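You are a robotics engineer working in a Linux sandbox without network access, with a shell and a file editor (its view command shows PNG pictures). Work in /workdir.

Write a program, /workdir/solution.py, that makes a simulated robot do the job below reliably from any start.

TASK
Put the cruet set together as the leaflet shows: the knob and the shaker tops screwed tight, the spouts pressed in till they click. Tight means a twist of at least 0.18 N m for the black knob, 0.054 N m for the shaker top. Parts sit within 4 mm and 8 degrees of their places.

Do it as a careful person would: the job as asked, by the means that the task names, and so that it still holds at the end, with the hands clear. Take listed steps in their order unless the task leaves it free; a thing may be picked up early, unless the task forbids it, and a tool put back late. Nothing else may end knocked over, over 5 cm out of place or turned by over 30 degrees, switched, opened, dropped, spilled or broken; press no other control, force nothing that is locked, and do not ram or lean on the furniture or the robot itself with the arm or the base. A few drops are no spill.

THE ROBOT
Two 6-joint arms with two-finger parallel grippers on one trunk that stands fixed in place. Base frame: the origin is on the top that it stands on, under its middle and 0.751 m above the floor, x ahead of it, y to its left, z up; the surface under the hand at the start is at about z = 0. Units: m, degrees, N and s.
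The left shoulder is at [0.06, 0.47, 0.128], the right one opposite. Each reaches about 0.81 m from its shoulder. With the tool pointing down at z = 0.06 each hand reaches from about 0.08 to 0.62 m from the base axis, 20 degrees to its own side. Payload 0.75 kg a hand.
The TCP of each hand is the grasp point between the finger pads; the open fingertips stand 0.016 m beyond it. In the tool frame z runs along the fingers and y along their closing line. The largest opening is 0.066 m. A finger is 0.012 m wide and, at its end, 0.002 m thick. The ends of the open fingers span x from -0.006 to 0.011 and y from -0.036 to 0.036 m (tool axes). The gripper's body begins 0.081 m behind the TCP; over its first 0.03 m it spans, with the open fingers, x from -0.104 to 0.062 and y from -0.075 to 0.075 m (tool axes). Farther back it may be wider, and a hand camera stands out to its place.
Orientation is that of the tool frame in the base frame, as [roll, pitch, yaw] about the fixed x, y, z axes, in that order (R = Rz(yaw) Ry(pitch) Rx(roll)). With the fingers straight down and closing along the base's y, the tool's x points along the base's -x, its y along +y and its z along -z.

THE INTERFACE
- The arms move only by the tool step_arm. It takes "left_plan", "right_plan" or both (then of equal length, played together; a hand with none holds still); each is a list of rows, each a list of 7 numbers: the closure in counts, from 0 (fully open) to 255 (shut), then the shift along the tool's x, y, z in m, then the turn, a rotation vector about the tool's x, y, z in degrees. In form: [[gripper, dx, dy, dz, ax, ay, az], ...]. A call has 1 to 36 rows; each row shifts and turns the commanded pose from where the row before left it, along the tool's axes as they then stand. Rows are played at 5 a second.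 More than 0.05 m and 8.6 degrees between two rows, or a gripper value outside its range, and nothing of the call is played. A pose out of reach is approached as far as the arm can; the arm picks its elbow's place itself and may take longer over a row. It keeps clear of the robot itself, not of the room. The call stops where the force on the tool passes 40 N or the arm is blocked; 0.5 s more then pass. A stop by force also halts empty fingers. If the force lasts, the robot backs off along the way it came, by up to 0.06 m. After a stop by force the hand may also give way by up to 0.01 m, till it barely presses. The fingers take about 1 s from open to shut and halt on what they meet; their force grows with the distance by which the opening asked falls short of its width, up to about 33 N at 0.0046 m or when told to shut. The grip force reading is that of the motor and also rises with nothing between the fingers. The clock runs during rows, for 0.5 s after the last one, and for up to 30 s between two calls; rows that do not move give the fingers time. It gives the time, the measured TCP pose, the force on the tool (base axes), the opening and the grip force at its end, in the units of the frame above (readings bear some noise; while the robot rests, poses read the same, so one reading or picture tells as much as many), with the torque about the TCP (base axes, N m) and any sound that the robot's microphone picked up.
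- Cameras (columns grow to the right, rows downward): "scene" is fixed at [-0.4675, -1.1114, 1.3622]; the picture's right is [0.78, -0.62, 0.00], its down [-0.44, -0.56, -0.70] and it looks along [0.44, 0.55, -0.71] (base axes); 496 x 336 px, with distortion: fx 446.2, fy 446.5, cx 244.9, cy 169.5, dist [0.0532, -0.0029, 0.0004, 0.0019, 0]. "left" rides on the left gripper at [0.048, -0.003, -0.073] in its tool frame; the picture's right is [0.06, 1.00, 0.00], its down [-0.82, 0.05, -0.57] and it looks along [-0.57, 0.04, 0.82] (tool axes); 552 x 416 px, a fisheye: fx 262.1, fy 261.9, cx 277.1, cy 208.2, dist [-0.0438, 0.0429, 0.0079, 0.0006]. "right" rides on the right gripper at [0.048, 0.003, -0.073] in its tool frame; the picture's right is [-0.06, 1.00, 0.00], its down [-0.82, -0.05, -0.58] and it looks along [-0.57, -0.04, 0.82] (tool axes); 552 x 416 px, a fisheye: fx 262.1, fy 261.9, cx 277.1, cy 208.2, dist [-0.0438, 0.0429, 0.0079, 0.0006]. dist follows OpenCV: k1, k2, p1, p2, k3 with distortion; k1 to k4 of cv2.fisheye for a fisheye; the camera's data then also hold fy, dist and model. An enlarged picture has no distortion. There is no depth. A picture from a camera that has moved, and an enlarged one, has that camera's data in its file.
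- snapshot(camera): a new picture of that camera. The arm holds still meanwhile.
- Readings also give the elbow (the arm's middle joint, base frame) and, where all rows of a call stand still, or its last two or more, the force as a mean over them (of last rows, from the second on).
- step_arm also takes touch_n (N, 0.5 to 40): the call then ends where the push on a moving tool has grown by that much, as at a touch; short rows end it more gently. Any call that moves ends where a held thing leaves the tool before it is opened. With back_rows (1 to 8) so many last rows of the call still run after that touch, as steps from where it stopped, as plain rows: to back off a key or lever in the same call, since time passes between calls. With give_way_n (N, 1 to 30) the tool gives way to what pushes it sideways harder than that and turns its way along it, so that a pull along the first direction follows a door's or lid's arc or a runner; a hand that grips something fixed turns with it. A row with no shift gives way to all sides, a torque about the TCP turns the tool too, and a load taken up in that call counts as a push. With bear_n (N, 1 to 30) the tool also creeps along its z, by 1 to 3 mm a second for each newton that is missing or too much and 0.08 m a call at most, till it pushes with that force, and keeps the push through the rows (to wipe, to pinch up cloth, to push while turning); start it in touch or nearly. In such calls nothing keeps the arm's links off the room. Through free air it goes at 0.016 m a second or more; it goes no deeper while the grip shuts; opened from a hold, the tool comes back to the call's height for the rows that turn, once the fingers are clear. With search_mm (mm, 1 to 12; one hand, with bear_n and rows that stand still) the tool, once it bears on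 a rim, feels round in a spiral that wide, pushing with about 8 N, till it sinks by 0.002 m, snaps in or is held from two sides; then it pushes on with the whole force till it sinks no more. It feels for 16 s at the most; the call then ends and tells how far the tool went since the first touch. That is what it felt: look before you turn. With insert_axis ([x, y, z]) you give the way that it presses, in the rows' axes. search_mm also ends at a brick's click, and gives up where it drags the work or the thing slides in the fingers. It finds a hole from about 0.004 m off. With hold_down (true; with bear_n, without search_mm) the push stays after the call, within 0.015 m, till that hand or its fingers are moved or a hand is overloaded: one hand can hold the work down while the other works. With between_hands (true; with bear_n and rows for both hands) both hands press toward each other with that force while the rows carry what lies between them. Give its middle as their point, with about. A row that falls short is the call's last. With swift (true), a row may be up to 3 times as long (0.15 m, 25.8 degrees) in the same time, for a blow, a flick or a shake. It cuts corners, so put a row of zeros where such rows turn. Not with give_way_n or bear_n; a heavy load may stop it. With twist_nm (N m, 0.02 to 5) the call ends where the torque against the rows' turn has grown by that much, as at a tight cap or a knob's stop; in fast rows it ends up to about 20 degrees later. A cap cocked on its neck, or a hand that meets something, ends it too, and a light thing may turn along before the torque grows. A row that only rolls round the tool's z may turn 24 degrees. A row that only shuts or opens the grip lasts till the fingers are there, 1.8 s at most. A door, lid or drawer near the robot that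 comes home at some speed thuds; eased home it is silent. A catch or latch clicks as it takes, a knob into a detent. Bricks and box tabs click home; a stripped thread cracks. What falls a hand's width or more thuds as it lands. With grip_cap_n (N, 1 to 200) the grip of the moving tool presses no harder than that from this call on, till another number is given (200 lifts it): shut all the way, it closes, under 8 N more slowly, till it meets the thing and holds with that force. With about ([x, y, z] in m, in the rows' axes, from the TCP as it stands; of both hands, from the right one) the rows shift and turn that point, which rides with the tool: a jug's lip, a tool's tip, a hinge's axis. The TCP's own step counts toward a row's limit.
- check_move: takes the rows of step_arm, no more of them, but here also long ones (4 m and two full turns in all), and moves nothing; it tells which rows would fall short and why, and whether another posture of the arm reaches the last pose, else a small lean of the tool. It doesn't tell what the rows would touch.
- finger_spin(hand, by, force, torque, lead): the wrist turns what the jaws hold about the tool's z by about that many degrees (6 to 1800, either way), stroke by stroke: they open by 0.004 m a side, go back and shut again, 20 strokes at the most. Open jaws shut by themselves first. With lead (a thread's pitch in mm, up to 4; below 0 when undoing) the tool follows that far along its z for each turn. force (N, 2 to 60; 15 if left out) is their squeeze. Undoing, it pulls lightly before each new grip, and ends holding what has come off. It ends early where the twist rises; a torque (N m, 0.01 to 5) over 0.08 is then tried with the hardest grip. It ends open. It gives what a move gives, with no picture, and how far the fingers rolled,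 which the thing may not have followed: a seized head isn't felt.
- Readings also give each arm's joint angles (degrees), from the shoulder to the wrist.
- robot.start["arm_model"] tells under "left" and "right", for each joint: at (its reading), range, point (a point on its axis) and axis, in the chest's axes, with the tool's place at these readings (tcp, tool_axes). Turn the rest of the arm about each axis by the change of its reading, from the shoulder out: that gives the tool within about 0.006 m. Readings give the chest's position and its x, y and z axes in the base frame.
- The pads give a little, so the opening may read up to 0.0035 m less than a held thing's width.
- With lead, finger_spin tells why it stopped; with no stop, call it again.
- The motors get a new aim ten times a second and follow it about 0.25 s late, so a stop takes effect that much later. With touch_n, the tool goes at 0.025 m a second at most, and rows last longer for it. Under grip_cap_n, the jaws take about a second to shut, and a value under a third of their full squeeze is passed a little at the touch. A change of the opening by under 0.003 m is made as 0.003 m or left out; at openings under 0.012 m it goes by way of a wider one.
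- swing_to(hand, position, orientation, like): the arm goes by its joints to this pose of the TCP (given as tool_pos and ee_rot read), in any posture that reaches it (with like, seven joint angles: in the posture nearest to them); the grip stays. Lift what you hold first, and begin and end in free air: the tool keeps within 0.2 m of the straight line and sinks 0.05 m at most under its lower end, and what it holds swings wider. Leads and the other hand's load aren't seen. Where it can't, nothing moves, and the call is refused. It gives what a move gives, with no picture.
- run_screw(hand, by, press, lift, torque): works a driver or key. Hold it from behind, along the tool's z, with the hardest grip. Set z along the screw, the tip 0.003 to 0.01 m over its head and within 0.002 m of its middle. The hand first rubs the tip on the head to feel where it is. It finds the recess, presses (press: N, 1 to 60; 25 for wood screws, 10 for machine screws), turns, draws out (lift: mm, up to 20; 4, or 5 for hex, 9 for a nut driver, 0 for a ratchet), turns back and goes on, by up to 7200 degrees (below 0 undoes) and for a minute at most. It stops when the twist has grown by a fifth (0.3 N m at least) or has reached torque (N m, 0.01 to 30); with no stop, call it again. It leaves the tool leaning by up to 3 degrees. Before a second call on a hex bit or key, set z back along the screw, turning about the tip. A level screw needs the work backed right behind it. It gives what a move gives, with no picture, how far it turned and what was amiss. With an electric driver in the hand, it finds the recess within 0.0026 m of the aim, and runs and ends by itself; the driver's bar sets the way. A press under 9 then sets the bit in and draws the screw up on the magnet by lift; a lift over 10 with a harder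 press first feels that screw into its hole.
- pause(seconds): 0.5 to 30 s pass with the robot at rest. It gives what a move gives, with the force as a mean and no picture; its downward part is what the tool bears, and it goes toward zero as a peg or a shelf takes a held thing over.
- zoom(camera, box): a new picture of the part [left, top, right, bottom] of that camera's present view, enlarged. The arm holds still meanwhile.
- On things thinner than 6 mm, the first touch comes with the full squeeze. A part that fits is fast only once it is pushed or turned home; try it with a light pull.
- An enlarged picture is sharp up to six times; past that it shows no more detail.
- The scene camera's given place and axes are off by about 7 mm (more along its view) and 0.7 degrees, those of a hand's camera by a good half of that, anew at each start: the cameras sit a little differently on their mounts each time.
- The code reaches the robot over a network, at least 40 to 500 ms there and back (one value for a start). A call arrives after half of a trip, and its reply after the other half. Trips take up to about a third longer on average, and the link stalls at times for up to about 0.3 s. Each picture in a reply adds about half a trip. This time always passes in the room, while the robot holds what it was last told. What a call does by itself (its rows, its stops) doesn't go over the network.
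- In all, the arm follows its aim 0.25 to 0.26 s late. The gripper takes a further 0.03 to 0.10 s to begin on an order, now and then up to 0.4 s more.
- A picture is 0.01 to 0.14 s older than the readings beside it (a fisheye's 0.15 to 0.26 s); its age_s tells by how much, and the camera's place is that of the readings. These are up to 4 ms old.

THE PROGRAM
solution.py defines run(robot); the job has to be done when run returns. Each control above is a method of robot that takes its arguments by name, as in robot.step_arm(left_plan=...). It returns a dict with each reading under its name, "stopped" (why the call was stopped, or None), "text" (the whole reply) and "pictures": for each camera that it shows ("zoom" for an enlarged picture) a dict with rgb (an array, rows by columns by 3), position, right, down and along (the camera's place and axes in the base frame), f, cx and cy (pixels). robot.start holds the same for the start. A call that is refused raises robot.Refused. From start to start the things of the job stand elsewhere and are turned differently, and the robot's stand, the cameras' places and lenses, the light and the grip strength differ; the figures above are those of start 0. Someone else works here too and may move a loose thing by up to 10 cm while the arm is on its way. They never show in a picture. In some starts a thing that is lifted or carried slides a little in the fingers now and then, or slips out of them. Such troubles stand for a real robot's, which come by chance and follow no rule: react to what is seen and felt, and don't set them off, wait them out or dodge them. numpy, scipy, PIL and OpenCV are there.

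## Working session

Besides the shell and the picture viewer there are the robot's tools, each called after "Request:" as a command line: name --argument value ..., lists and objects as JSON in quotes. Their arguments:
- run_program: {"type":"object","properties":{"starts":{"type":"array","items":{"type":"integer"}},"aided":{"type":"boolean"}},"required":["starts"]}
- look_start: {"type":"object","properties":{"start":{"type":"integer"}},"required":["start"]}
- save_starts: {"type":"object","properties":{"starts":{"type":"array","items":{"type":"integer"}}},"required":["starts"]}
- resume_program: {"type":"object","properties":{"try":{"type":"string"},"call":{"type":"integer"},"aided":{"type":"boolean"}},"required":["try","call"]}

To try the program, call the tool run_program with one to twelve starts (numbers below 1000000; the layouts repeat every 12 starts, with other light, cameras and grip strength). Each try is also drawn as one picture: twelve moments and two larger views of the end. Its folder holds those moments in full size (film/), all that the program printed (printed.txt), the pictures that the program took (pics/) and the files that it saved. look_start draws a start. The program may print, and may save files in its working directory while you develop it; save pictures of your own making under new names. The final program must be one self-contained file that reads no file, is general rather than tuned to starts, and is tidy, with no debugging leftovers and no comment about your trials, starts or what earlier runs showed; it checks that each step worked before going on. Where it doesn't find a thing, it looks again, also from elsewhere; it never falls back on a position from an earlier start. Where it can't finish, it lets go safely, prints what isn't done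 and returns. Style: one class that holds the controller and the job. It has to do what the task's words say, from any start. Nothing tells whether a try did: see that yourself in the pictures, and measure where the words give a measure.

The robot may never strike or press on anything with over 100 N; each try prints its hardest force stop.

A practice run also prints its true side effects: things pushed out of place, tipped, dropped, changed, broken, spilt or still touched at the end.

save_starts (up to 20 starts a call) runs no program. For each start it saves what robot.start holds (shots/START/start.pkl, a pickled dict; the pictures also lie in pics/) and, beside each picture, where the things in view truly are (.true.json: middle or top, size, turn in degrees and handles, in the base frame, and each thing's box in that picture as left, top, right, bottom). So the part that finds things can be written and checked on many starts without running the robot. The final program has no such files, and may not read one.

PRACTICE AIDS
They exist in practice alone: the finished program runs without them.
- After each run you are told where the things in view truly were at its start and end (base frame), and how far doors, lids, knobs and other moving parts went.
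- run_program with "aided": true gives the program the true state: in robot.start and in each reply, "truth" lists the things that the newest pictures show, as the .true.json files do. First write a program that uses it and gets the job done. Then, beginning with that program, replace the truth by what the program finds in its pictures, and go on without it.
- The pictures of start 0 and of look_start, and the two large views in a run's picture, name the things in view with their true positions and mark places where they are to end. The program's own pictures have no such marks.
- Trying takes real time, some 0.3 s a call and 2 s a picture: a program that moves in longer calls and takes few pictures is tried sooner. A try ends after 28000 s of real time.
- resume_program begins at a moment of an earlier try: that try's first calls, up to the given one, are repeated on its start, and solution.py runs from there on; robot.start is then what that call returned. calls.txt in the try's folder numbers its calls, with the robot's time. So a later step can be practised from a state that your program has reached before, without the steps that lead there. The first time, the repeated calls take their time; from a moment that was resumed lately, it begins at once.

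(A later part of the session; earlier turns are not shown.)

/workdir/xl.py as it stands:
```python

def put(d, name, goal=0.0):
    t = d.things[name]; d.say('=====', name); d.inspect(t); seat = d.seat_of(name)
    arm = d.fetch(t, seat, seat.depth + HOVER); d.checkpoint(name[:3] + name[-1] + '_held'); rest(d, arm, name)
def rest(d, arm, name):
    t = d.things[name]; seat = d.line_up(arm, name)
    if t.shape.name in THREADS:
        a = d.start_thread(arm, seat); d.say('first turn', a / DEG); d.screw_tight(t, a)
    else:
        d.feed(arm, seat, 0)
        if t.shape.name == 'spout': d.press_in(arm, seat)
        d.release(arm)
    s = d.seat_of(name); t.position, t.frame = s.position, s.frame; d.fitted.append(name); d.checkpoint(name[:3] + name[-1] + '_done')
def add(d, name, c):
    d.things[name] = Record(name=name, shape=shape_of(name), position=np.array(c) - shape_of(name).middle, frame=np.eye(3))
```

View /workdir/runs/032_start0/film.png

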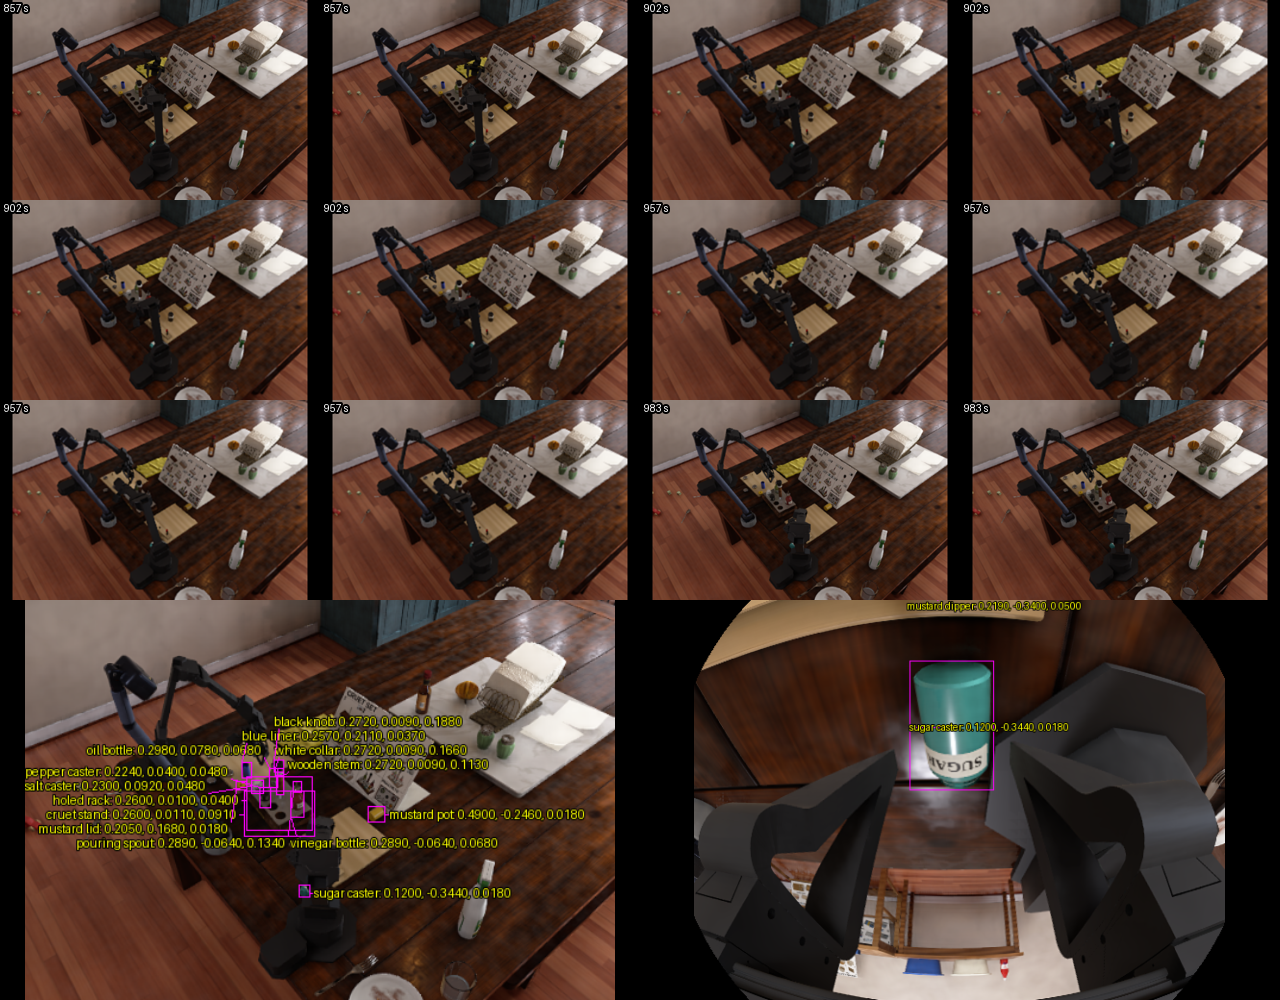

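```bash
cd /workdir && wc -l src/*.py dev.py xl.py && cat mk.sh lo.sh && cat src/a_head.py
```

```text
   189 src/a_head.py
   113 src/a_world.py
   317 src/a_x_shapes.py
   373 src/b_motion.py
   144 src/c_calib.py
   247 src/c_vision.py
   161 src/c_where.py
    15 src/d_survey.py
    99 src/e_grasp.py
   296 src/f_handle.py
   100 src/g_screw.py
   120 dev.py
    15 xl.py
  2189 total
#!/bin/bash
# mk.sh [experiment.py] [checkpoint]
cd /workdir; cat src/[a-y]*.py dev.py xl.py $1 > solution.py
if [ -n "$2" ]; then realpath $2 > resume.txt; else rm -f resume.txt; fi
python3 -m py_compile solution.py
#!/bin/bash
# lo.sh [run] : the log of a run, without the routine lines
r=${1:-$(ls -d runs/* | tail -1)}; cat $r/out.txt | sed "s/right joints allow a turn about the tool's z of: \[[^]]*\]//; s/left joints allow a turn about the tool's z of: \[[^]]*\]//" | grep -vE "${2:-  (register|steer|check_gr|check_grip|reach_for|sight_in|lower) }" | cut -c1-200; ls $r | grep ck_ | tr '\n' ' '
"""Assemble the cruet set with two soft arms and their hand cameras."""
import itertools
from types import SimpleNamespace as Record

import cv2
import numpy as np
from scipy import ndimage
from scipy.sparse import coo_matrix
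from scipy.sparse.csgraph import connected_components
from scipy.spatial.distance import cdist
from scipy.spatial.transform import Rotation

MM = 1e-3
DEG = np.pi / 180
EX, EY, UP = np.eye(3)
HANDS = ("left", "right")

# Arm geometry. Joint angles are kept in the right arm's sign convention.
SIDE = {"left": 1.0, "right": -1.0}
JOINT_SIGNS = {"left": np.array([-1.0, 1, 1, -1, 1, -1]), "right": np.ones(6)}
NOMINAL = {hand: Record(shoulder=np.array([0.06, 0.47 * SIDE[hand], 0.1279]), tilt=np.eye(3)) for hand in HANDS}
UPPER_ARM = np.array([0.05955, 0.0, 0.3])
FOREARM = 0.3
HAND_LENGTH = 0.1997
JOINT_LOW = np.array([-150, -95, 27, -140, 14, -166]) * DEG
JOINT_HIGH = np.array([150, 66, 168, 140, 120, 166]) * DEG
FULL_OPENING = 0.066
FINGERTIP = 0.016
PAD_CENTRE = 0.003
CAMERA_PLACE = {"left": np.array([48.41, -2.72, -74.25]) * MM, "right": np.array([47.67, 2.52, -72.42]) * MM}
CAMERA_TURN = {"left": np.array([-28.08, -26.42, 83.62]) * DEG, "right": np.array([-26.9, -28.51, 90.19]) * DEG}

# Usual size of an arm's errors: joint offsets, shift and turn of its camera, shift and tilt of its base.
ERROR_SIZES = np.r_[np.array([1.0, 0.5, 0.5, 2.5, 1.8, 2.5]) * DEG, np.array([6, 3, 6]) * MM, [0.23 * DEG] * 3,
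                    np.array([3, 1.5, 2]) * MM, np.array([0.15, 0.6]) * DEG]

# Servo model: stiffness (N m/rad), dry friction (as an angle) and its growth with load.
STIFFNESS = np.array([43.0, 265.0, 238.0, 50.0, 150.0, 10.4])
FRICTION = np.array([0.19, 0.32, 0.35, 0.19, 0.21, 0.17]) * DEG
LOAD_FRICTION = np.array([0.0, 0.32, 0.08, 0.0, 0.0, 0.0])
LINK_MASSES = (0.79, 0.32, 0.52)
PUSH_RATE = 2.5

# Survey poses: TCP x, y, z, then the tool's heading and lean in degrees.
SURVEY = {
    "left": [(0.21, 0.03, 0.26, 50, -20), (0.15, 0.16, 0.24, 70, -20), (0.40, 0.28, 0.20, 10, 25),
             (0.27, 0.42, 0.23, -30, -25), (0.44, 0.11, 0.21, -120, 40), (0.17, 0.15, 0.26, -140, -25),
             (0.33, 0.16, 0.22, -160, -20), (0.26, 0.36, 0.21, -120, -20), (0.28, 0.38, 0.20, -90, -5)],
    "right": [(0.17, -0.17, 0.26, 10, -25), (0.15, -0.28, 0.21, 10, 35), (0.39, -0.32, 0.21, -140, -15),
              (0.23, -0.43, 0.25, -20, -25), (0.20, -0.42, 0.27, 10, -10), (0.33, -0.20, 0.23, 70, 50),
              (0.37, -0.19, 0.18, -170, -25), (0.35, -0.09, 0.25, 130, -25), (0.35, -0.49, 0.24, 40, -25)],
}


def unit(v):
    v = np.asarray(v, float)
    return v / np.maximum(np.linalg.norm(v, axis=-1, keepdims=True), 1e-12)


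def norm(v):
    return np.sqrt(np.einsum("...i,...i->...", v, v))


def dot(a, b):
    return np.einsum("...i,...i->...", a, b)


def angle_between(a, b):
    return np.arccos(np.clip(dot(unit(a), unit(b)), -1, 1))


def turn(vector):
    """Rotation matrices of rotation vectors."""
    vector = np.asarray(vector, float)
    return Rotation.from_rotvec(vector.reshape(-1, 3)).as_matrix().reshape(vector.shape + (3,))


def turn_vector(matrix):
    return Rotation.from_matrix(matrix.reshape(-1, 3, 3)).as_rotvec().reshape(matrix.shape[:-1])


def turn_about(axis, angle):
    """Rotation matrices about coordinate axis 0, 1 or 2."""
    cos, sin = np.cos(angle), np.sin(angle)
    matrix = np.zeros(np.shape(angle) + (3, 3))
    i, j = (axis + 1) % 3, (axis + 2) % 3
    matrix[..., axis, axis] = 1
    matrix[..., i, i] = matrix[..., j, j] = cos
    matrix[..., j, i], matrix[..., i, j] = sin, -sin
    return matrix


def turn_onto(a, b):
    """The shortest rotation that takes direction a to direction b."""
    axis = np.cross(a, b)
    if norm(axis) < 1e-9:
        axis = frame_along(a)[:, 0]
    return turn(unit(axis) * angle_between(a, b))


def frame_along(axis):
    """A frame whose z is the given axis and whose x is level."""
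    axis = unit(axis)
    x = unit(np.cross(UP, axis) + 1e-6 * EX)
    y = unit(np.cross(axis, x))
    return np.stack([np.cross(y, axis), y, axis], -1)


def apply(matrix, vector):
    return np.einsum("...ij,...j->...i", matrix, vector)


def skew(v):
    return np.cross(np.eye(3), v[..., None, :])


def heading(angle):
    return np.stack([np.cos(angle), np.sin(angle), np.zeros_like(angle)], -1)


def tool_frame(yaw, lean):
    """A tool that leans from straight down toward a heading, with its camera underneath."""
    return turn_about(2, yaw) @ turn_about(1, -lean) @ np.diag([-1.0, 1.0, -1.0])


def arm_frames(arm, q):
    """TCP position and frame, joint axes and a point on each axis."""
    q = np.asarray(q, float)
    waist = arm.tilt @ turn_about(2, q[..., 0])
    upper = waist @ turn_about(1, q[..., 1])
    fore = upper @ turn_about(1, q[..., 2])
    rolled = fore @ turn_about(2, q[..., 3])
    pitched = rolled @ turn_about(1, q[..., 4])
    tool = pitched @ turn_about(2, q[..., 5])
    elbow = arm.shoulder + upper @ UPPER_ARM
    wrist = elbow + FOREARM * fore[..., 2]
    shoulder = np.broadcast_to(arm.shoulder, elbow.shape)
    axes = [waist[..., 2], waist[..., 1], waist[..., 1], fore[..., 2], rolled[..., 1], tool[..., 2]]
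    points = [shoulder, shoulder, elbow, wrist, wrist, wrist]
    return wrist + HAND_LENGTH * tool[..., 2], tool, np.stack(axes, -2), np.stack(points, -2)


def forward(arm, q):
    return arm_frames(arm, q)[:2]


def jacobian(arm, q, point):
    _, _, axes, points = arm_frames(arm, q)
    return np.vstack([np.cross(axes, point - points).T, axes.T])


def inverse(arm, position, frame):
    """Joint angles for TCP poses, and how far they stay inside the joint limits."""
    wrist = (position - HAND_LENGTH * frame[..., 2] - arm.shoulder) @ arm.tilt
    upper, bend = norm(UPPER_ARM), np.arctan2(UPPER_ARM[0], UPPER_ARM[2])
    cos = np.clip((dot(wrist, wrist) - upper ** 2 - FOREARM ** 2) / (2 * upper * FOREARM), -1, 1)
    elbow = np.arccos(cos)
    waist = np.arctan2(wrist[..., 1], wrist[..., 0])
    shoulder = (np.arctan2(norm(wrist[..., :2]), wrist[..., 2]) - bend
                - np.arctan2(FOREARM * np.sin(elbow), upper + FOREARM * cos))
    fore = arm.tilt @ turn_about(2, waist) @ turn_about(1, shoulder + elbow + bend)
    rest = np.swapaxes(fore, -1, -2) @ frame
    q = np.stack([waist, shoulder, elbow + bend, np.arctan2(rest[..., 1, 2], rest[..., 0, 2]),
                  np.arccos(np.clip(rest[..., 2, 2], -1, 1)),
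                  np.arctan2(rest[..., 2, 1], -rest[..., 2, 0])], -1)
    return q, np.minimum(q - JOINT_LOW, JOINT_HIGH - q).min(-1)


def project(view, points):
    """Pixels at which base-frame points appear."""
    local = (points - view.centre) @ view.frame
    if view.dist is None:
        scale = 1 / np.maximum(local[..., 2], 1e-6)
    else:
        radius = norm(local[..., :2]) + 1e-12
        angle = np.arctan2(radius, local[..., 2])
        scale = angle * np.polyval(view.dist, angle ** 2) / radius
    return local[..., :2] * scale[..., None] * view.focal + view.middle


def bearings(view, pixels):
    """Unit rays through pixels, in the camera's frame."""
    flat = (np.asarray(pixels, float) - view.middle) / view.focal
    if view.dist is None:
        return unit(np.concatenate([flat, np.ones_like(flat[..., :1])], -1))
    radius = norm(flat) + 1e-12
    angles = np.linspace(0, 1.6, 400)
    angle = np.interp(radius, angles * np.polyval(view.dist, angles ** 2), angles)
    return np.concatenate([flat * (np.sin(angle) / radius)[..., None], np.cos(angle)[..., None]], -1)
```

```bash
cd /workdir && cat src/a_world.py src/a_x_shapes.py
```

```text
# A solid is one row: centre (3), frame (9), half sizes (3), radius at the bottom and the top.
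def box(low, high):
    low, high = np.array(low) * MM, np.array(high) * MM
    return np.r_[(low + high) / 2, np.eye(3).ravel(), (high - low) / 2, 0, 0]


def cone(bottom, top, radius, top_radius=None, at=(0, 0)):
    radii = [radius, radius if top_radius is None else top_radius]
    return np.r_[np.r_[at, (bottom + top) / 2] * MM, np.eye(3).ravel(),
                 np.r_[0, 0, (top - bottom) / 2, radii] * MM]


def rod_between(start, end, radius):
    return np.r_[(start + end) / 2, frame_along(end - start).ravel(),
                 0, 0, norm(end - start) / 2, radius, radius]


def placed_solids(solids, position, frame):
    moved = np.array(solids, float)
    moved[:, :3] = position + moved[:, :3] @ frame.T
    moved[:, 3:12] = (frame @ moved[:, 3:12].reshape(-1, 3, 3)).reshape(-1, 9)
    return moved


def solid_distance(solid, points):
    local = (points - solid[:3]) @ solid[3:12].reshape(3, 3)
    half, (bottom, top) = solid[12:15], solid[15:]
    along = abs(local[..., 2]) - half[2]
    if bottom or top:
        slope = (top - bottom) / (2 * half[2])
        radius = (top + bottom) / 2 + slope * np.clip(local[..., 2], -half[2], half[2])
        across = (norm(local[..., :2]) - radius) / np.hypot(1, slope)
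    else:
        x, y = abs(local[..., 0]) - half[0], abs(local[..., 1]) - half[1]
        across = np.where((x > 0) & (y > 0), np.hypot(x, y), np.maximum(x, y))
    return np.where((across > 0) & (along > 0), np.hypot(across, along), np.maximum(across, along))


def distance_to(solids, points, limit):
    """Signed distance from each point to the nearest solid, exact up to the limit."""
    flat = points.reshape(-1, 3)
    nearest = np.full(len(flat), float(limit))
    if len(solids) and len(flat):
        extent = solids[:, 12:15] + solids[:, 15:].max(1)[:, None] * [1, 1, 0]
        extent = apply(abs(solids[:, 3:12]).reshape(-1, 3, 3), extent) + limit
        low, high = solids[:, :3] - extent, solids[:, :3] + extent
        x, y, z = np.ascontiguousarray(flat.T)
        for k in np.flatnonzero(((low < flat.max(0)) & (high > flat.min(0))).all(1)):
            near = np.flatnonzero((z < high[k, 2]) & (y > low[k, 1]) & (y < high[k, 1])
                                  & (x > low[k, 0]) & (x < high[k, 0]))
            if len(near):
                nearest[near] = np.minimum(nearest[near], solid_distance(solids[k], flat[near]))
    return nearest.reshape(points.shape[:-1])


def hidden_by(solids, eyes, points):
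    """Which lines of sight from points to eyes pass through a solid, a little under its skin."""
    skin, hidden = 0.7 * MM, np.zeros(len(points), bool)
    sights = eyes - points
    halves = solids[:, 12:15] + solids[:, 15:].max(1)[:, None] * [1, 1, 0] - skin
    offsets = solids[:, None, :3] - points
    share = np.clip(dot(offsets, sights) / dot(sights, sights), 0, 1)
    near = norm(offsets - share[..., None] * sights) < norm(halves)[:, None]
    for k in np.flatnonzero(near.any(1)):
        tried, frame = np.flatnonzero(near[k] & ~hidden), solids[k, 3:12].reshape(3, 3)
        start, way = -offsets[k, tried] @ frame, sights[tried] @ frame + 1e-12
        bounds = np.sort([(-halves[k] - start) / way, (halves[k] - start) / way], 0)
        enter, leave = np.maximum(bounds[0].max(1), 0), np.minimum(bounds[1].min(1), 1)
        hit = enter < leave
        if solids[k, 15:].any():
            closest = np.clip(-dot(start[:, :2], way[:, :2]) / dot(way[:, :2], way[:, :2]), enter, leave)
            probes = start + np.array([enter, closest, leave])[..., None] * way
            radius = np.interp(probes[..., 2], solids[k, 14] * np.array([-1, 1]), solids[k, 15:])
            hit &= (norm(probes[..., :2]) < radius - skin).any(0)
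        hidden[tried] = hit
    return hidden


def finger_balls():
    """Balls (x, y, z, radius) that fill one finger, y counted from its tip's inner face."""
    balls = []
    for z in (14.5, 11, 7, 2, -4, -11, -20, -31, -44, -58):
        inner = 0.095 * (16 - z)
        radius = (np.interp(z, [-45, -33, 6, 16], [27, 24, 5.5, 2.5]) - inner) / 2
        low = np.interp(z, [-45, -35, 0, 16], [-23, -19, -6, -1.5]) + radius
        high = np.interp(z, [-45, -35, 0, 16], [31, 23, 12, 8.5]) - radius
        balls += [(x, inner + radius, z, radius) for x in np.linspace(low, high, 3)]
    return np.array(balls) * MM


FINGER_BALLS = finger_balls()
BODY_BALLS = np.array(
    [(x, y, -85, 15) for x in (-7, 7) for y in range(-62, 63, 31)]
    + [(x, y, z, 8) for x in (-14, 14) for y in (-69, 69) for z in (-78, -92)]
    + [(32, 0, -82, 10), (52, 0, -80, 12), (-26, 0, -102, 14), (-45, 0, -114, 15), (-8, 0, -114, 28),
       (0, 0, -150, 34), (0, 0, -198, 40)]
    + [(x, y, z, 18) for x, z in ((-72, -118), (-92, -108)) for y in (-9, 9)]) * MM
HAND_SOLIDS = np.array([box((-23, -60, -72), (31, 60, 16)), box((-22, -76, -100), (64, 76, -70)),
                        box((-106, -24, -136), (22, 24, -92)), cone(-235, -130, 36)])
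ROBOT_SOLIDS = np.array(
    [box((-2000, -2000, -200), (2000, 2000, 0)), cone(0, 95, 52),
     rod_between(np.array([0, 0, 0.07]), np.array([-0.17, 0, 0.64]), 0.025)]
    + [solid for y in (-470, 470) for solid in (cone(0, 12, 108, at=(60, y)), cone(0, 160, 68, at=(60, y)))])
# What the arms keep out of until the table has been looked at.
UNSEEN = np.array([box((60, -560, 0), (560, 560, 125)), box((170, -80, 0), (400, 80, 185)),
                   box((520, -300, 0), (800, 140, 130)), box((590, -300, 0), (800, 140, 275))])


def hand_balls(opening):
    finger = FINGER_BALLS + [0, opening / 2, 0, 0]
    return np.vstack([finger, finger * [1, -1, 1, 1], BODY_BALLS])


def ring(radius, height, spacing, at=(0, 0)):
    """Points, tangents and outward directions round a level circle (mm)."""
    count = max(int(2 * np.pi * radius / spacing), 10)
    outward = heading(np.arange(count) * 2 * np.pi / count)
    return np.r_[at, height] + radius * outward, np.cross(UP, outward), outward


def edge_rows(points, tangents, face, other_face, crease, concave=False):
    """Edge samples: point, tangent, both faces' normals, weight as a crease, and concavity."""
    columns = [np.broadcast_to(part, points.shape) for part in (points * MM, tangents, face, other_face)]
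    return np.hstack(columns + [np.tile([crease, concave], (len(points), 1))])


def box_edges(low, high, spacing, inward=False, standing=True):
    """The top and bottom edges of a box (mm), or those of a recess."""
    corners = np.array([low[:2], (high[0], low[1]), high[:2], (low[0], high[1])], float)
    rows = []
    for start, end in zip(corners, np.roll(corners, -1, 0)):
        count = max(int(norm(end - start) / spacing), 1)
        line = start + (np.arange(count)[:, None] + 0.5) / count * (end - start)
        tangent = unit(np.r_[end - start, 0])
        side = np.cross(tangent, UP) * (-1 if inward else 1)
        rows.append(edge_rows(np.c_[line, np.full(count, high[2])], tangent, side, UP, 0.7))
        rows.append(edge_rows(np.c_[line, np.full(count, low[2])], tangent, side, UP if standing else -UP, 0.7, standing))
    return np.vstack(rows)


def hole_edges(radius, bottom, top, spacing, at):
    """Both rims of a hole in a plate that is seen from above."""
    points, tangents, outward = ring(radius, top, spacing, at)
    return np.vstack([edge_rows(points, tangents, -outward, UP, 0.7),
                      edge_rows(points - (top - bottom) * UP, tangents, -outward, UP, 0.7, True)])


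def turned_surface(profile, spacing, colours=()):
    """Edge, limb and skin samples of a profile (radius, height) turned about z."""
    profile = np.array(profile, float)
    sides = np.diff(profile, axis=0)
    normals = unit(sides[:, ::-1] * [1, -1])
    edges, limbs, skin = [], [np.zeros((0, 4))], []
    for (radius, height), before, after in zip(profile[1:], normals, normals[1:]):
        points, tangents, outward = ring(radius, height, spacing)
        faces = [normal[0] * outward + normal[1] * UP for normal in (before, after)]
        concave = before[0] * after[1] < before[1] * after[0]
        edges.append(edge_rows(points, tangents, *faces, 0.7 * (before @ after < 0.6), concave))
    for start, side, normal in zip(profile, sides, normals):
        count = int(norm(side) / spacing + 0.5)
        if normal[0] > 0.05 and count:
            along = start + (np.arange(count)[:, None] + 0.5) / count * side
            limbs.append(np.c_[along * MM, np.tile(normal, (count, 1))])
        count = int(norm(side) / (2 * spacing)) + 1
        for radius, height in start + (np.arange(count)[:, None] + 0.5) / count * side:
            for tint, (_, low, high) in enumerate(colours):
                if normal[0] > -0.5 and low <= height <= high:
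                    points, _, outward = ring(radius, height, 2 * spacing)
                    area = 2 * np.pi * radius * norm(side) / count / len(points) * MM ** 2
                    skin.append(np.c_[points * MM, normal[0] * outward + normal[1] * UP,
                                      np.tile([area, tint], (len(points), 1))])
    return np.vstack(edges), np.vstack(limbs), np.vstack(skin or [np.zeros((0, 8))])


def finish_shape(shape):
    """Add what follows from a shape's solids: its middle, reach and a filling of balls."""
    shape.solids = np.array(shape.solids)
    extent = shape.solids[:, 12:15] + shape.solids[:, 15:].max(1)[:, None] * [1, 1, 0]
    low, high = (shape.solids[:, :3] - extent).min(0), (shape.solids[:, :3] + extent).max(0)
    shape.middle, shape.height = (low + high) / 2, high[2]
    shape.reach = norm(shape.edges[:, :3] - shape.middle).max()
    balls = []
    for solid in shape.solids:
        centre, half, radius = solid[:3], solid[12:15], solid[15:].max()
        if radius:
            size = min(radius * 0.5, half[2])
            for height in np.linspace(size - half[2], half[2] - size, int(half[2] / max(size, 0.006) * 1.2) + 1):
                girth = np.interp(height, [-half[2], half[2]], solid[15:])
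                around = heading(np.arange(8) * np.pi / 4) * (girth - size) if radius > 0.005 else np.zeros((1, 3))
                balls += [np.r_[centre + point + height * UP, size if radius > 0.005 else radius] for point in around]
        else:
            size = half.min()
            grid = [np.linspace(size - h, h - size, int((h - size) / 0.011) + 1) for h in half]
            balls += [np.r_[centre + point, size] for point in itertools.product(*grid)]
    shape.balls = np.array(balls)
    shape.hull = shape.edges[:, :3] if shape.turned else np.array(list(itertools.product(*zip(low, high))))
    return shape


def turned_shape(name, colours, profile, solids, spacing, mass, **traits):
    """A turned part; colours is one tint, or a list of bands (tint, from height, to height)."""
    colours = [(colours, 0, 200)] if isinstance(colours, str) else colours
    edges, limbs, skin = turned_surface(profile, spacing, colours)
    return finish_shape(Record(name=name, tints=[band[0] for band in colours], edges=edges, limbs=limbs, skin=skin, turned=True,
                               profile=np.array(profile) * MM, solids=[cone(*row) for row in solids],
                               spacing=spacing * MM, mass=mass, **traits))


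def flat_shape(name, tint, edges, solids, spacing, mass, skin, post=None):
    """A part with straight edges, and perhaps a turned post on its z axis."""
    limbs = np.zeros((0, 4))
    if post:
        rings, limbs, _ = turned_surface(post, 2.5)
        edges = edges + [rings]
    skin = np.array([(x * MM, y * MM, z * MM, 0, 0, 1, (3 * spacing * MM) ** 2, 0) for x, y, z in skin])
    return finish_shape(Record(name=name, tints=(tint,), edges=np.vstack(edges), limbs=limbs, skin=skin,
                               turned=False, solids=solids, spacing=spacing * MM, mass=mass))


def bottle_shape(name, tint):
    return turned_shape(name, [(tint, 0, 35), (tint, 58, 108)], [(0, 0), (20, 0), (22, 2), (22, 73), (21.3, 76.5), (12.2, 93.2), (12.2, 107),
                                        (11.2, 108), (8.4, 108), (8.4, 100)],
                        [(0, 75, 22), (75, 93, 22, 12.2), (93, 108, 12.2)], 3.5, 0.1)


def caster_shape(name, tint):
    return turned_shape(name, [(tint, 0, 36), (tint, 54, 68)], [(0, 0), (16, 0), (18, 2), (18, 56), (17.3, 57.6), (15.5, 58.3), (13.4, 58.3),
                                        (13.4, 68), (0, 68)], [(0, 58, 18), (58, 68, 13.4)], 3.0, 0.06)


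def tube_shape(name, tint, radius, height, spacing):
    return turned_shape(name, tint, [(4.6, 3), (4.6, 0), (radius, 0), (radius, height), (4.6, height), (4.6, height - 3)],
                        [(0, height, radius)], spacing, 0.02)


# The stand and the rack have their origin under the rod, x toward the back and y to the left.
TRAY_FLOOR = 0.014
RACK_PLATE = 0.032
RACK_HOLES = {"oil": (22, 70, 22.8), "vinegar": (22, -70, 22.8), "salt": (-50, 78, 18.8), "pepper": (-50, 26, 18.8),
              "sugar": (-50, -26, 18.8), "pot": (-50, -78, 18.8)}
SHAPES = {shape.name: shape for shape in (
    flat_shape("stand", "wood",
               [box_edges((-87, -120, 0), (63, 120, 20), 6), box_edges((-80, -113, 14), (56, 113, 20), 6, True)],
               [box((-87, -120, 0), (63, 120, 14)), box((-87, -120, 14), (-80, 120, 20)), box((56, -120, 14), (63, 120, 20)),
                box((-87, -120, 14), (63, -113, 20)), box((-87, 113, 14), (63, 120, 20)), cone(14, 182, 4)], 6, 0.35,
               itertools.product(range(-66, 50, 18), range(-99, 100, 18), [14]),
               post=[(4, 14), (4, 167), (3.8, 168), (3.8, 180.5), (2.7, 182), (0, 182)]),
    flat_shape("rack", "steel",
               [box_edges((-79, -112, 28), (55, 112, 32), 5, standing=False)]
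               + [hole_edges(radius, 28, 32, 4, (x, y)) for x, y, radius in RACK_HOLES.values()],
               [box((-79, -112, 28), (55, 112, 32)), cone(32, 52, 12)]
               + [cone(0, 28, 4, at=(x, y)) for x in (-73, 49) for y in (-106, 106)], 5, 0.2,
               itertools.product((-74, -20, -8), range(-100, 101, 20), [32]),
               post=[(20, 32), (12, 32), (12, 52), (4.7, 52), (4.7, 48)]),
    flat_shape("plain board", "board", [box_edges((-134, -134, 0), (134, 134, 10), 9)],
               [box((-134, -134, 0), (134, 134, 10))], 9, 0, itertools.product(range(-121, 122, 27), range(-121, 122, 27), [10])),
    flat_shape("holder board", "board",
               [box_edges((-135, -114, 0), (135, 114, 10), 9), box_edges((-114, -100, 10), (-76, 100, 28), 9)],
               [box((-135, -114, 0), (135, 114, 10)), box((-114, -100, 10), (-76, 100, 28)), cone(28, 54, 8, at=(-95, -70))],
               9, 0, itertools.product(range(-121, 122, 27), range(-100, 101, 25), [10])),
    tube_shape("stem", "wood", 11, 95, 3.0),
    tube_shape("collar", "white", 16, 10, 2.2),
    turned_shape("knob", "black", [(4, 4), (4, 0), (12, 0), (12, 10.3), (17, 14.3), (17, 29), (15.5, 32.5), (12, 34), (0, 34)],
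                 [(0, 12, 12), (12, 30, 17), (30, 34, 17, 13)], 2.5, 0.03),
    bottle_shape("oil", "green"),
    bottle_shape("vinegar", "red"),
    turned_shape("spout", [("cork", 0, 11.9), ("metal", 12, 48)],
                 [(0, 0), (6.6, 0), (8.1, 3), (8.1, 12), (12.5, 12), (12.5, 22.5), (12, 23), (4.5, 23), (2.7, 48), (0, 48)],
                 [(0, 12, 8.1), (12, 23, 12.5), (23, 48, 4.5, 2.7)], 2.0, 0.015),
    caster_shape("salt", "white"),
    caster_shape("pepper", "black"),
    caster_shape("sugar", "teal"),
    turned_shape("top", [("metal", 12, 19)], [(0, 12), (14, 12), (14, 0), (17, 0), (17, 12.6), (15.9, 14.8), (13.9, 15.7), (8.5, 17.8), (0, 18.4)],
                 [(0, 14, 17), (14, 18, 16, 8)], 2.2, 0.015),
    turned_shape("pot", "yellow", [(0, 0), (17, 0), (18, 1), (18, 46), (14.5, 46), (14.5, 36)], [(0, 46, 18)], 2.8, 0.04),
    turned_shape("liner", "blue", [(0, 0), (13, 0), (14, 1), (14, 54), (11, 54), (11, 44)], [(0, 54, 14)], 2.8, 0.02),
    turned_shape("lid", "yellow", [(4.2, 4), (4.2, 0), (9.1, 0), (10.1, 1.8), (10.1, 7), (16, 7), (16, 14.2), (15.4, 15.4),
                                      (14.1, 16), (4.2, 16), (4.2, 12)], [(0, 7, 10.1), (7, 16, 16)], 2.2, 0.01),
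    turned_shape("dipper", [("scarlet", 26, 44)], [(0, 0), (2, 0), (3.5, 3), (3.5, 26), (7.5, 26), (7.5, 40.8), (6.5, 43), (4.3, 44), (0, 44)],
                 [(0, 26, 3.5), (26, 44, 7.5)], 1.8, 0.005),
)}


def outline(shape, eyes):
    """Edge samples of a shape as seen from eyes in its own frame: points, tangents, weights."""
    edges, eyes = shape.edges, eyes[:, None]
    sight = eyes - edges[:, :3]
    front, other = dot(sight, edges[:, 6:9]) > 0, dot(sight, edges[:, 9:12]) > 0
    weights = np.where(front & other, edges[:, 12], (front != other) * (1 - edges[:, 13]))
    points = [np.broadcast_to(edges[:, :3], sight.shape)]
    tangents, weights = [np.broadcast_to(edges[:, 3:6], sight.shape)], [weights]
    radius, height, outward, upward = shape.limbs.T
    cos = (radius - upward / outward * (eyes[..., 2] - height)) / (norm(eyes[..., :2]) + 1e-9)
    for sign in (-1, 1):
        radial = heading(np.arctan2(eyes[..., 1], eyes[..., 0]) + sign * np.arccos(np.clip(cos, -1, 1)))
        points.append(radial * radius[:, None] + height[:, None] * UP)
        tangents.append(outward[:, None] * UP - upward[:, None] * radial)
        weights.append((abs(cos) < 1) * np.sqrt(1 - dot(unit(eyes - points[-1]), tangents[-1]) ** 2))
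    points, tangents, weights = (np.concatenate(part, 1) for part in (points, tangents, weights))
    shown = np.nonzero(weights)
    weights[shown] *= ~hidden_by(shape.solids[shape.solids[:, 15] > 0], eyes[shown[0], 0], points[shown])
    return points, tangents, weights


def ball_grid(radius, step):
    marks = np.arange(-int(radius / step), int(radius / step) + 1) * step
    points = np.stack(np.meshgrid(marks, marks, marks, indexing="ij"), -1).reshape(-1, 3)
    return points[norm(points) <= radius]


def attitudes(tilts, step):
    """Frames whose z has one of the given tilts from upright, all round in even steps (degrees)."""
    axes = []
    for tilt in np.array(tilts) * DEG:
        count = max(int(360 * np.sin(tilt) / step + 0.5), 1)
        axes += list(heading(np.arange(count) * 2 * np.pi / count) * np.sin(tilt) + np.cos(tilt) * UP)
    return frame_along(np.array(axes))


TINT_BAND = 6 * MM
# Log brightness, log red/green and log blue/green against the scene's light parts: means, then spreads.
TINTS = {name: np.float32(row).reshape(2, 3) for name, row in {
    "white": (0.25, -0.07, 0.08, 0.22, 0.06, 0.08), "black": (-1.1, 0.04, 0.0, 0.3, 0.07, 0.1),
    "steel": (-0.07, 0.02, 0.02, 0.25, 0.06, 0.07), "metal": (-0.3, 0.02, 0.01, 0.42, 0.08, 0.1),
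    "cork": (-0.35, 0.14, -0.28, 0.3, 0.06, 0.1), "wood": (-0.69, 0.29, -0.26, 0.18, 0.06, 0.1),
    "green": (-0.5, -0.14, -0.65, 0.35, 0.08, 0.22), "red": (-0.9, 0.7, 0.0, 0.35, 0.2, 0.12),
    "scarlet": (-0.6, 0.92, -0.2, 0.3, 0.2, 0.12), "teal": (-0.3, -0.53, 0.02, 0.35, 0.18, 0.1),
    "yellow": (-0.25, 0.12, -0.88, 0.4, 0.08, 0.22), "blue": (-0.67, -0.2, 0.69, 0.35, 0.16, 0.22),
    "board": (-0.12, 0.07, -0.17, 0.28, 0.05, 0.09), "table": (-1.28, 0.33, -0.18, 0.27, 0.13, 0.13)}.items()}
BOARDS = ("plain board", "holder board")
LARGE_THINGS = ("stand", "rack")
SMALL_THINGS = ("stem", "collar", "knob", "oil", "vinegar", "spout 1", "spout 2", "salt", "pepper", "sugar",
                "top 1", "top 2", "top 3", "pot", "liner", "lid", "dipper")
LEAFLET_LEAN = 30 * DEG


def shape_of(name):
    return SHAPES[name.rstrip(" 123")]


LOOSE_ATTITUDES = attitudes((0, 20, 68, 90, 112, 160, 180), 16)
GRID_STEP = 0.005
GRID_LEVELS = np.array([0.012, 0.021, 0.032, 0.042, 0.056])
SURE, DOUBTFUL = 0.42, 0.2


def middle_of(thing):
    return thing.position + thing.frame @ thing.shape.middle


def belief(shifts, turns, axes=np.eye(3)):
    """Information matrix of a pose that is known to so many mm and degrees along the given axes."""
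    both = np.kron(np.eye(2), axes)
    return both @ np.diag(np.r_[np.ones(3) * shifts * MM, np.ones(3) * turns * DEG] ** -2) @ both.T


def scatter(size):
    """Covariance of a place that is known to so many mm."""
    return np.eye(3) * (size * MM) ** 2


def slack_of(view):
    """How far a picture's camera may be from where it is believed to be."""
    return np.sqrt(np.linalg.eigvalsh(view.slack)[-1])


LOOSE = belief(15, 25)
LEVEL = belief((30, 30, 2), (0.12, 0.12, 17))

# Where the pads may take each shape: from height, to height, radius (mm).
BOTTLE_BANDS, CASTER_BANDS = [(35, 73, 22), (94, 107, 12.2)], [(25, 56, 18)]
GRIP_BANDS = {"stand": [(150, 180, 4)], "rack": [(33, 52, 12)], "stem": [(35, 95, 11)], "collar": [(0, 10, 16)],
              "knob": [(14, 29, 17)], "oil": BOTTLE_BANDS, "vinegar": BOTTLE_BANDS, "spout": [(25, 44, 3.9)],
              "salt": CASTER_BANDS, "pepper": CASTER_BANDS, "sugar": CASTER_BANDS, "top": [(0, 13, 17)],
              "pot": [(15, 46, 18)], "liner": [(20, 54, 14)], "lid": [(7, 15, 16)], "dipper": [(26, 42, 7.5)]}

# The leaflet's steps: the part, what carries it, its place on that and how deep it goes in (mm).
STEPS = {name: Record(name=name, carrier=carrier, place=np.array(place) * MM, depth=depth * MM) for name, carrier, place, depth in (
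    ("rack", "stand", (0, 0, 14), 140), ("stem", "stand", (0, 0, 66), 116), ("collar", "stand", (0, 0, 161), 21),
    ("knob", "stand", (0, 0, 171), 11), ("oil", "rack", (22, 70, 0), 32), ("vinegar", "rack", (22, -70, 0), 32),
    ("spout 1", "oil", (0, 0, 96), 12), ("spout 2", "vinegar", (0, 0, 96), 12), ("salt", "rack", (-50, 78, 0), 32),
    ("pepper", "rack", (-50, 26, 0), 32), ("sugar", "rack", (-50, -26, 0), 32), ("top 1", "salt", (0, 0, 58), 10),
    ("top 2", "pepper", (0, 0, 58), 10), ("top 3", "sugar", (0, 0, 58), 10), ("pot", "rack", (-50, -78, 0), 32),
    ("liner", "pot", (0, 0, 4), 42), ("lid", "liner", (0, 0, 47), 7), ("dipper", "lid", (0, 0, -10), 26))}
HOVER = 0.007
PICK_PLAY, RELEASE_PLAY = 0.006, 0.004


def grasp_options(shape):
    """Ways to hold a shape across its axis: the tool's lean, its pose for yaw 0, the width, and the length of pad in touch."""
    options = []
    for low, high, radius in GRIP_BANDS[shape.name]:
        line = np.arange(low + 0.5, high)
        heights = np.arange(high + 2, low, -max(2.5, (high - low) / 5))
        for lean, height, depth in itertools.product(range(-135, 136, 15), heights, (11, 5)):
            frame = tool_frame(0.0, lean * DEG)
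            position = (height * UP - frame @ [PAD_CENTRE / MM * (lean != 0), 0, depth]) * MM
            x, _, z = ((line[:, None] * UP - position / MM) @ frame).T
            touch = ((z < 16) & (z > -4) & (abs(x - 3.5) < 5 + 0.25 * (16 - z))).sum()
            balls = hand_balls((2 * radius + 2) * MM)
            gap = distance_to(shape.solids, position + balls[:, :3] @ frame.T, 0.05) - balls[:, 3]
            inside = (shape.hull - position) @ frame
            if touch >= 6 and gap.min() > -0.5 * MM and gap[2 * len(FINGER_BALLS):].min() > 0.006:
                options.append(Record(lean=lean, position=position, frame=frame, width=2 * radius * MM, touch=touch * MM,
                                      height=height * MM, retreat=min(FINGERTIP - inside[:, 2].min(), 0.045) + 0.008))
    return options


def spun(grasp, yaw):
    """A grasp turned round the thing's axis."""
    spin = turn_about(2, yaw)
    return Record(**{**vars(grasp), "position": spin @ grasp.position, "frame": spin @ grasp.frame})


def swept_balls(grasp, play):
    """Balls, in the thing's frame, of a hand that shuts on it or opens and backs away."""
    balls = np.vstack([hand_balls(grasp.width)] + [hand_balls(grasp.width + 2 * play) - [0, 0, back, 0] for back in (0, 0.015, 0.04)])
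    balls[:, :3] = grasp.position + balls[:, :3] @ grasp.frame.T
    return balls


# How high a screwed part sits before its thread takes it, how far it surely turns freely, the twist at which it counts as
# tight (with a margin for the wrist's friction), over how many readings that is averaged, and the tool's leans for it.
THREADS = {"knob": Record(start=0.007, free_turn=1500 * DEG, twist=0.33, readings=1, leans=(0,)),
           "top": Record(start=0.0065, free_turn=620 * DEG, twist=0.1, readings=5, leans=(-30, -15, 15, 30))}
STANDOFF = 0.03
CLOSE_MERIT = 0.3
GRIP_FORCE, HARD_GRIP = 22, 200
```

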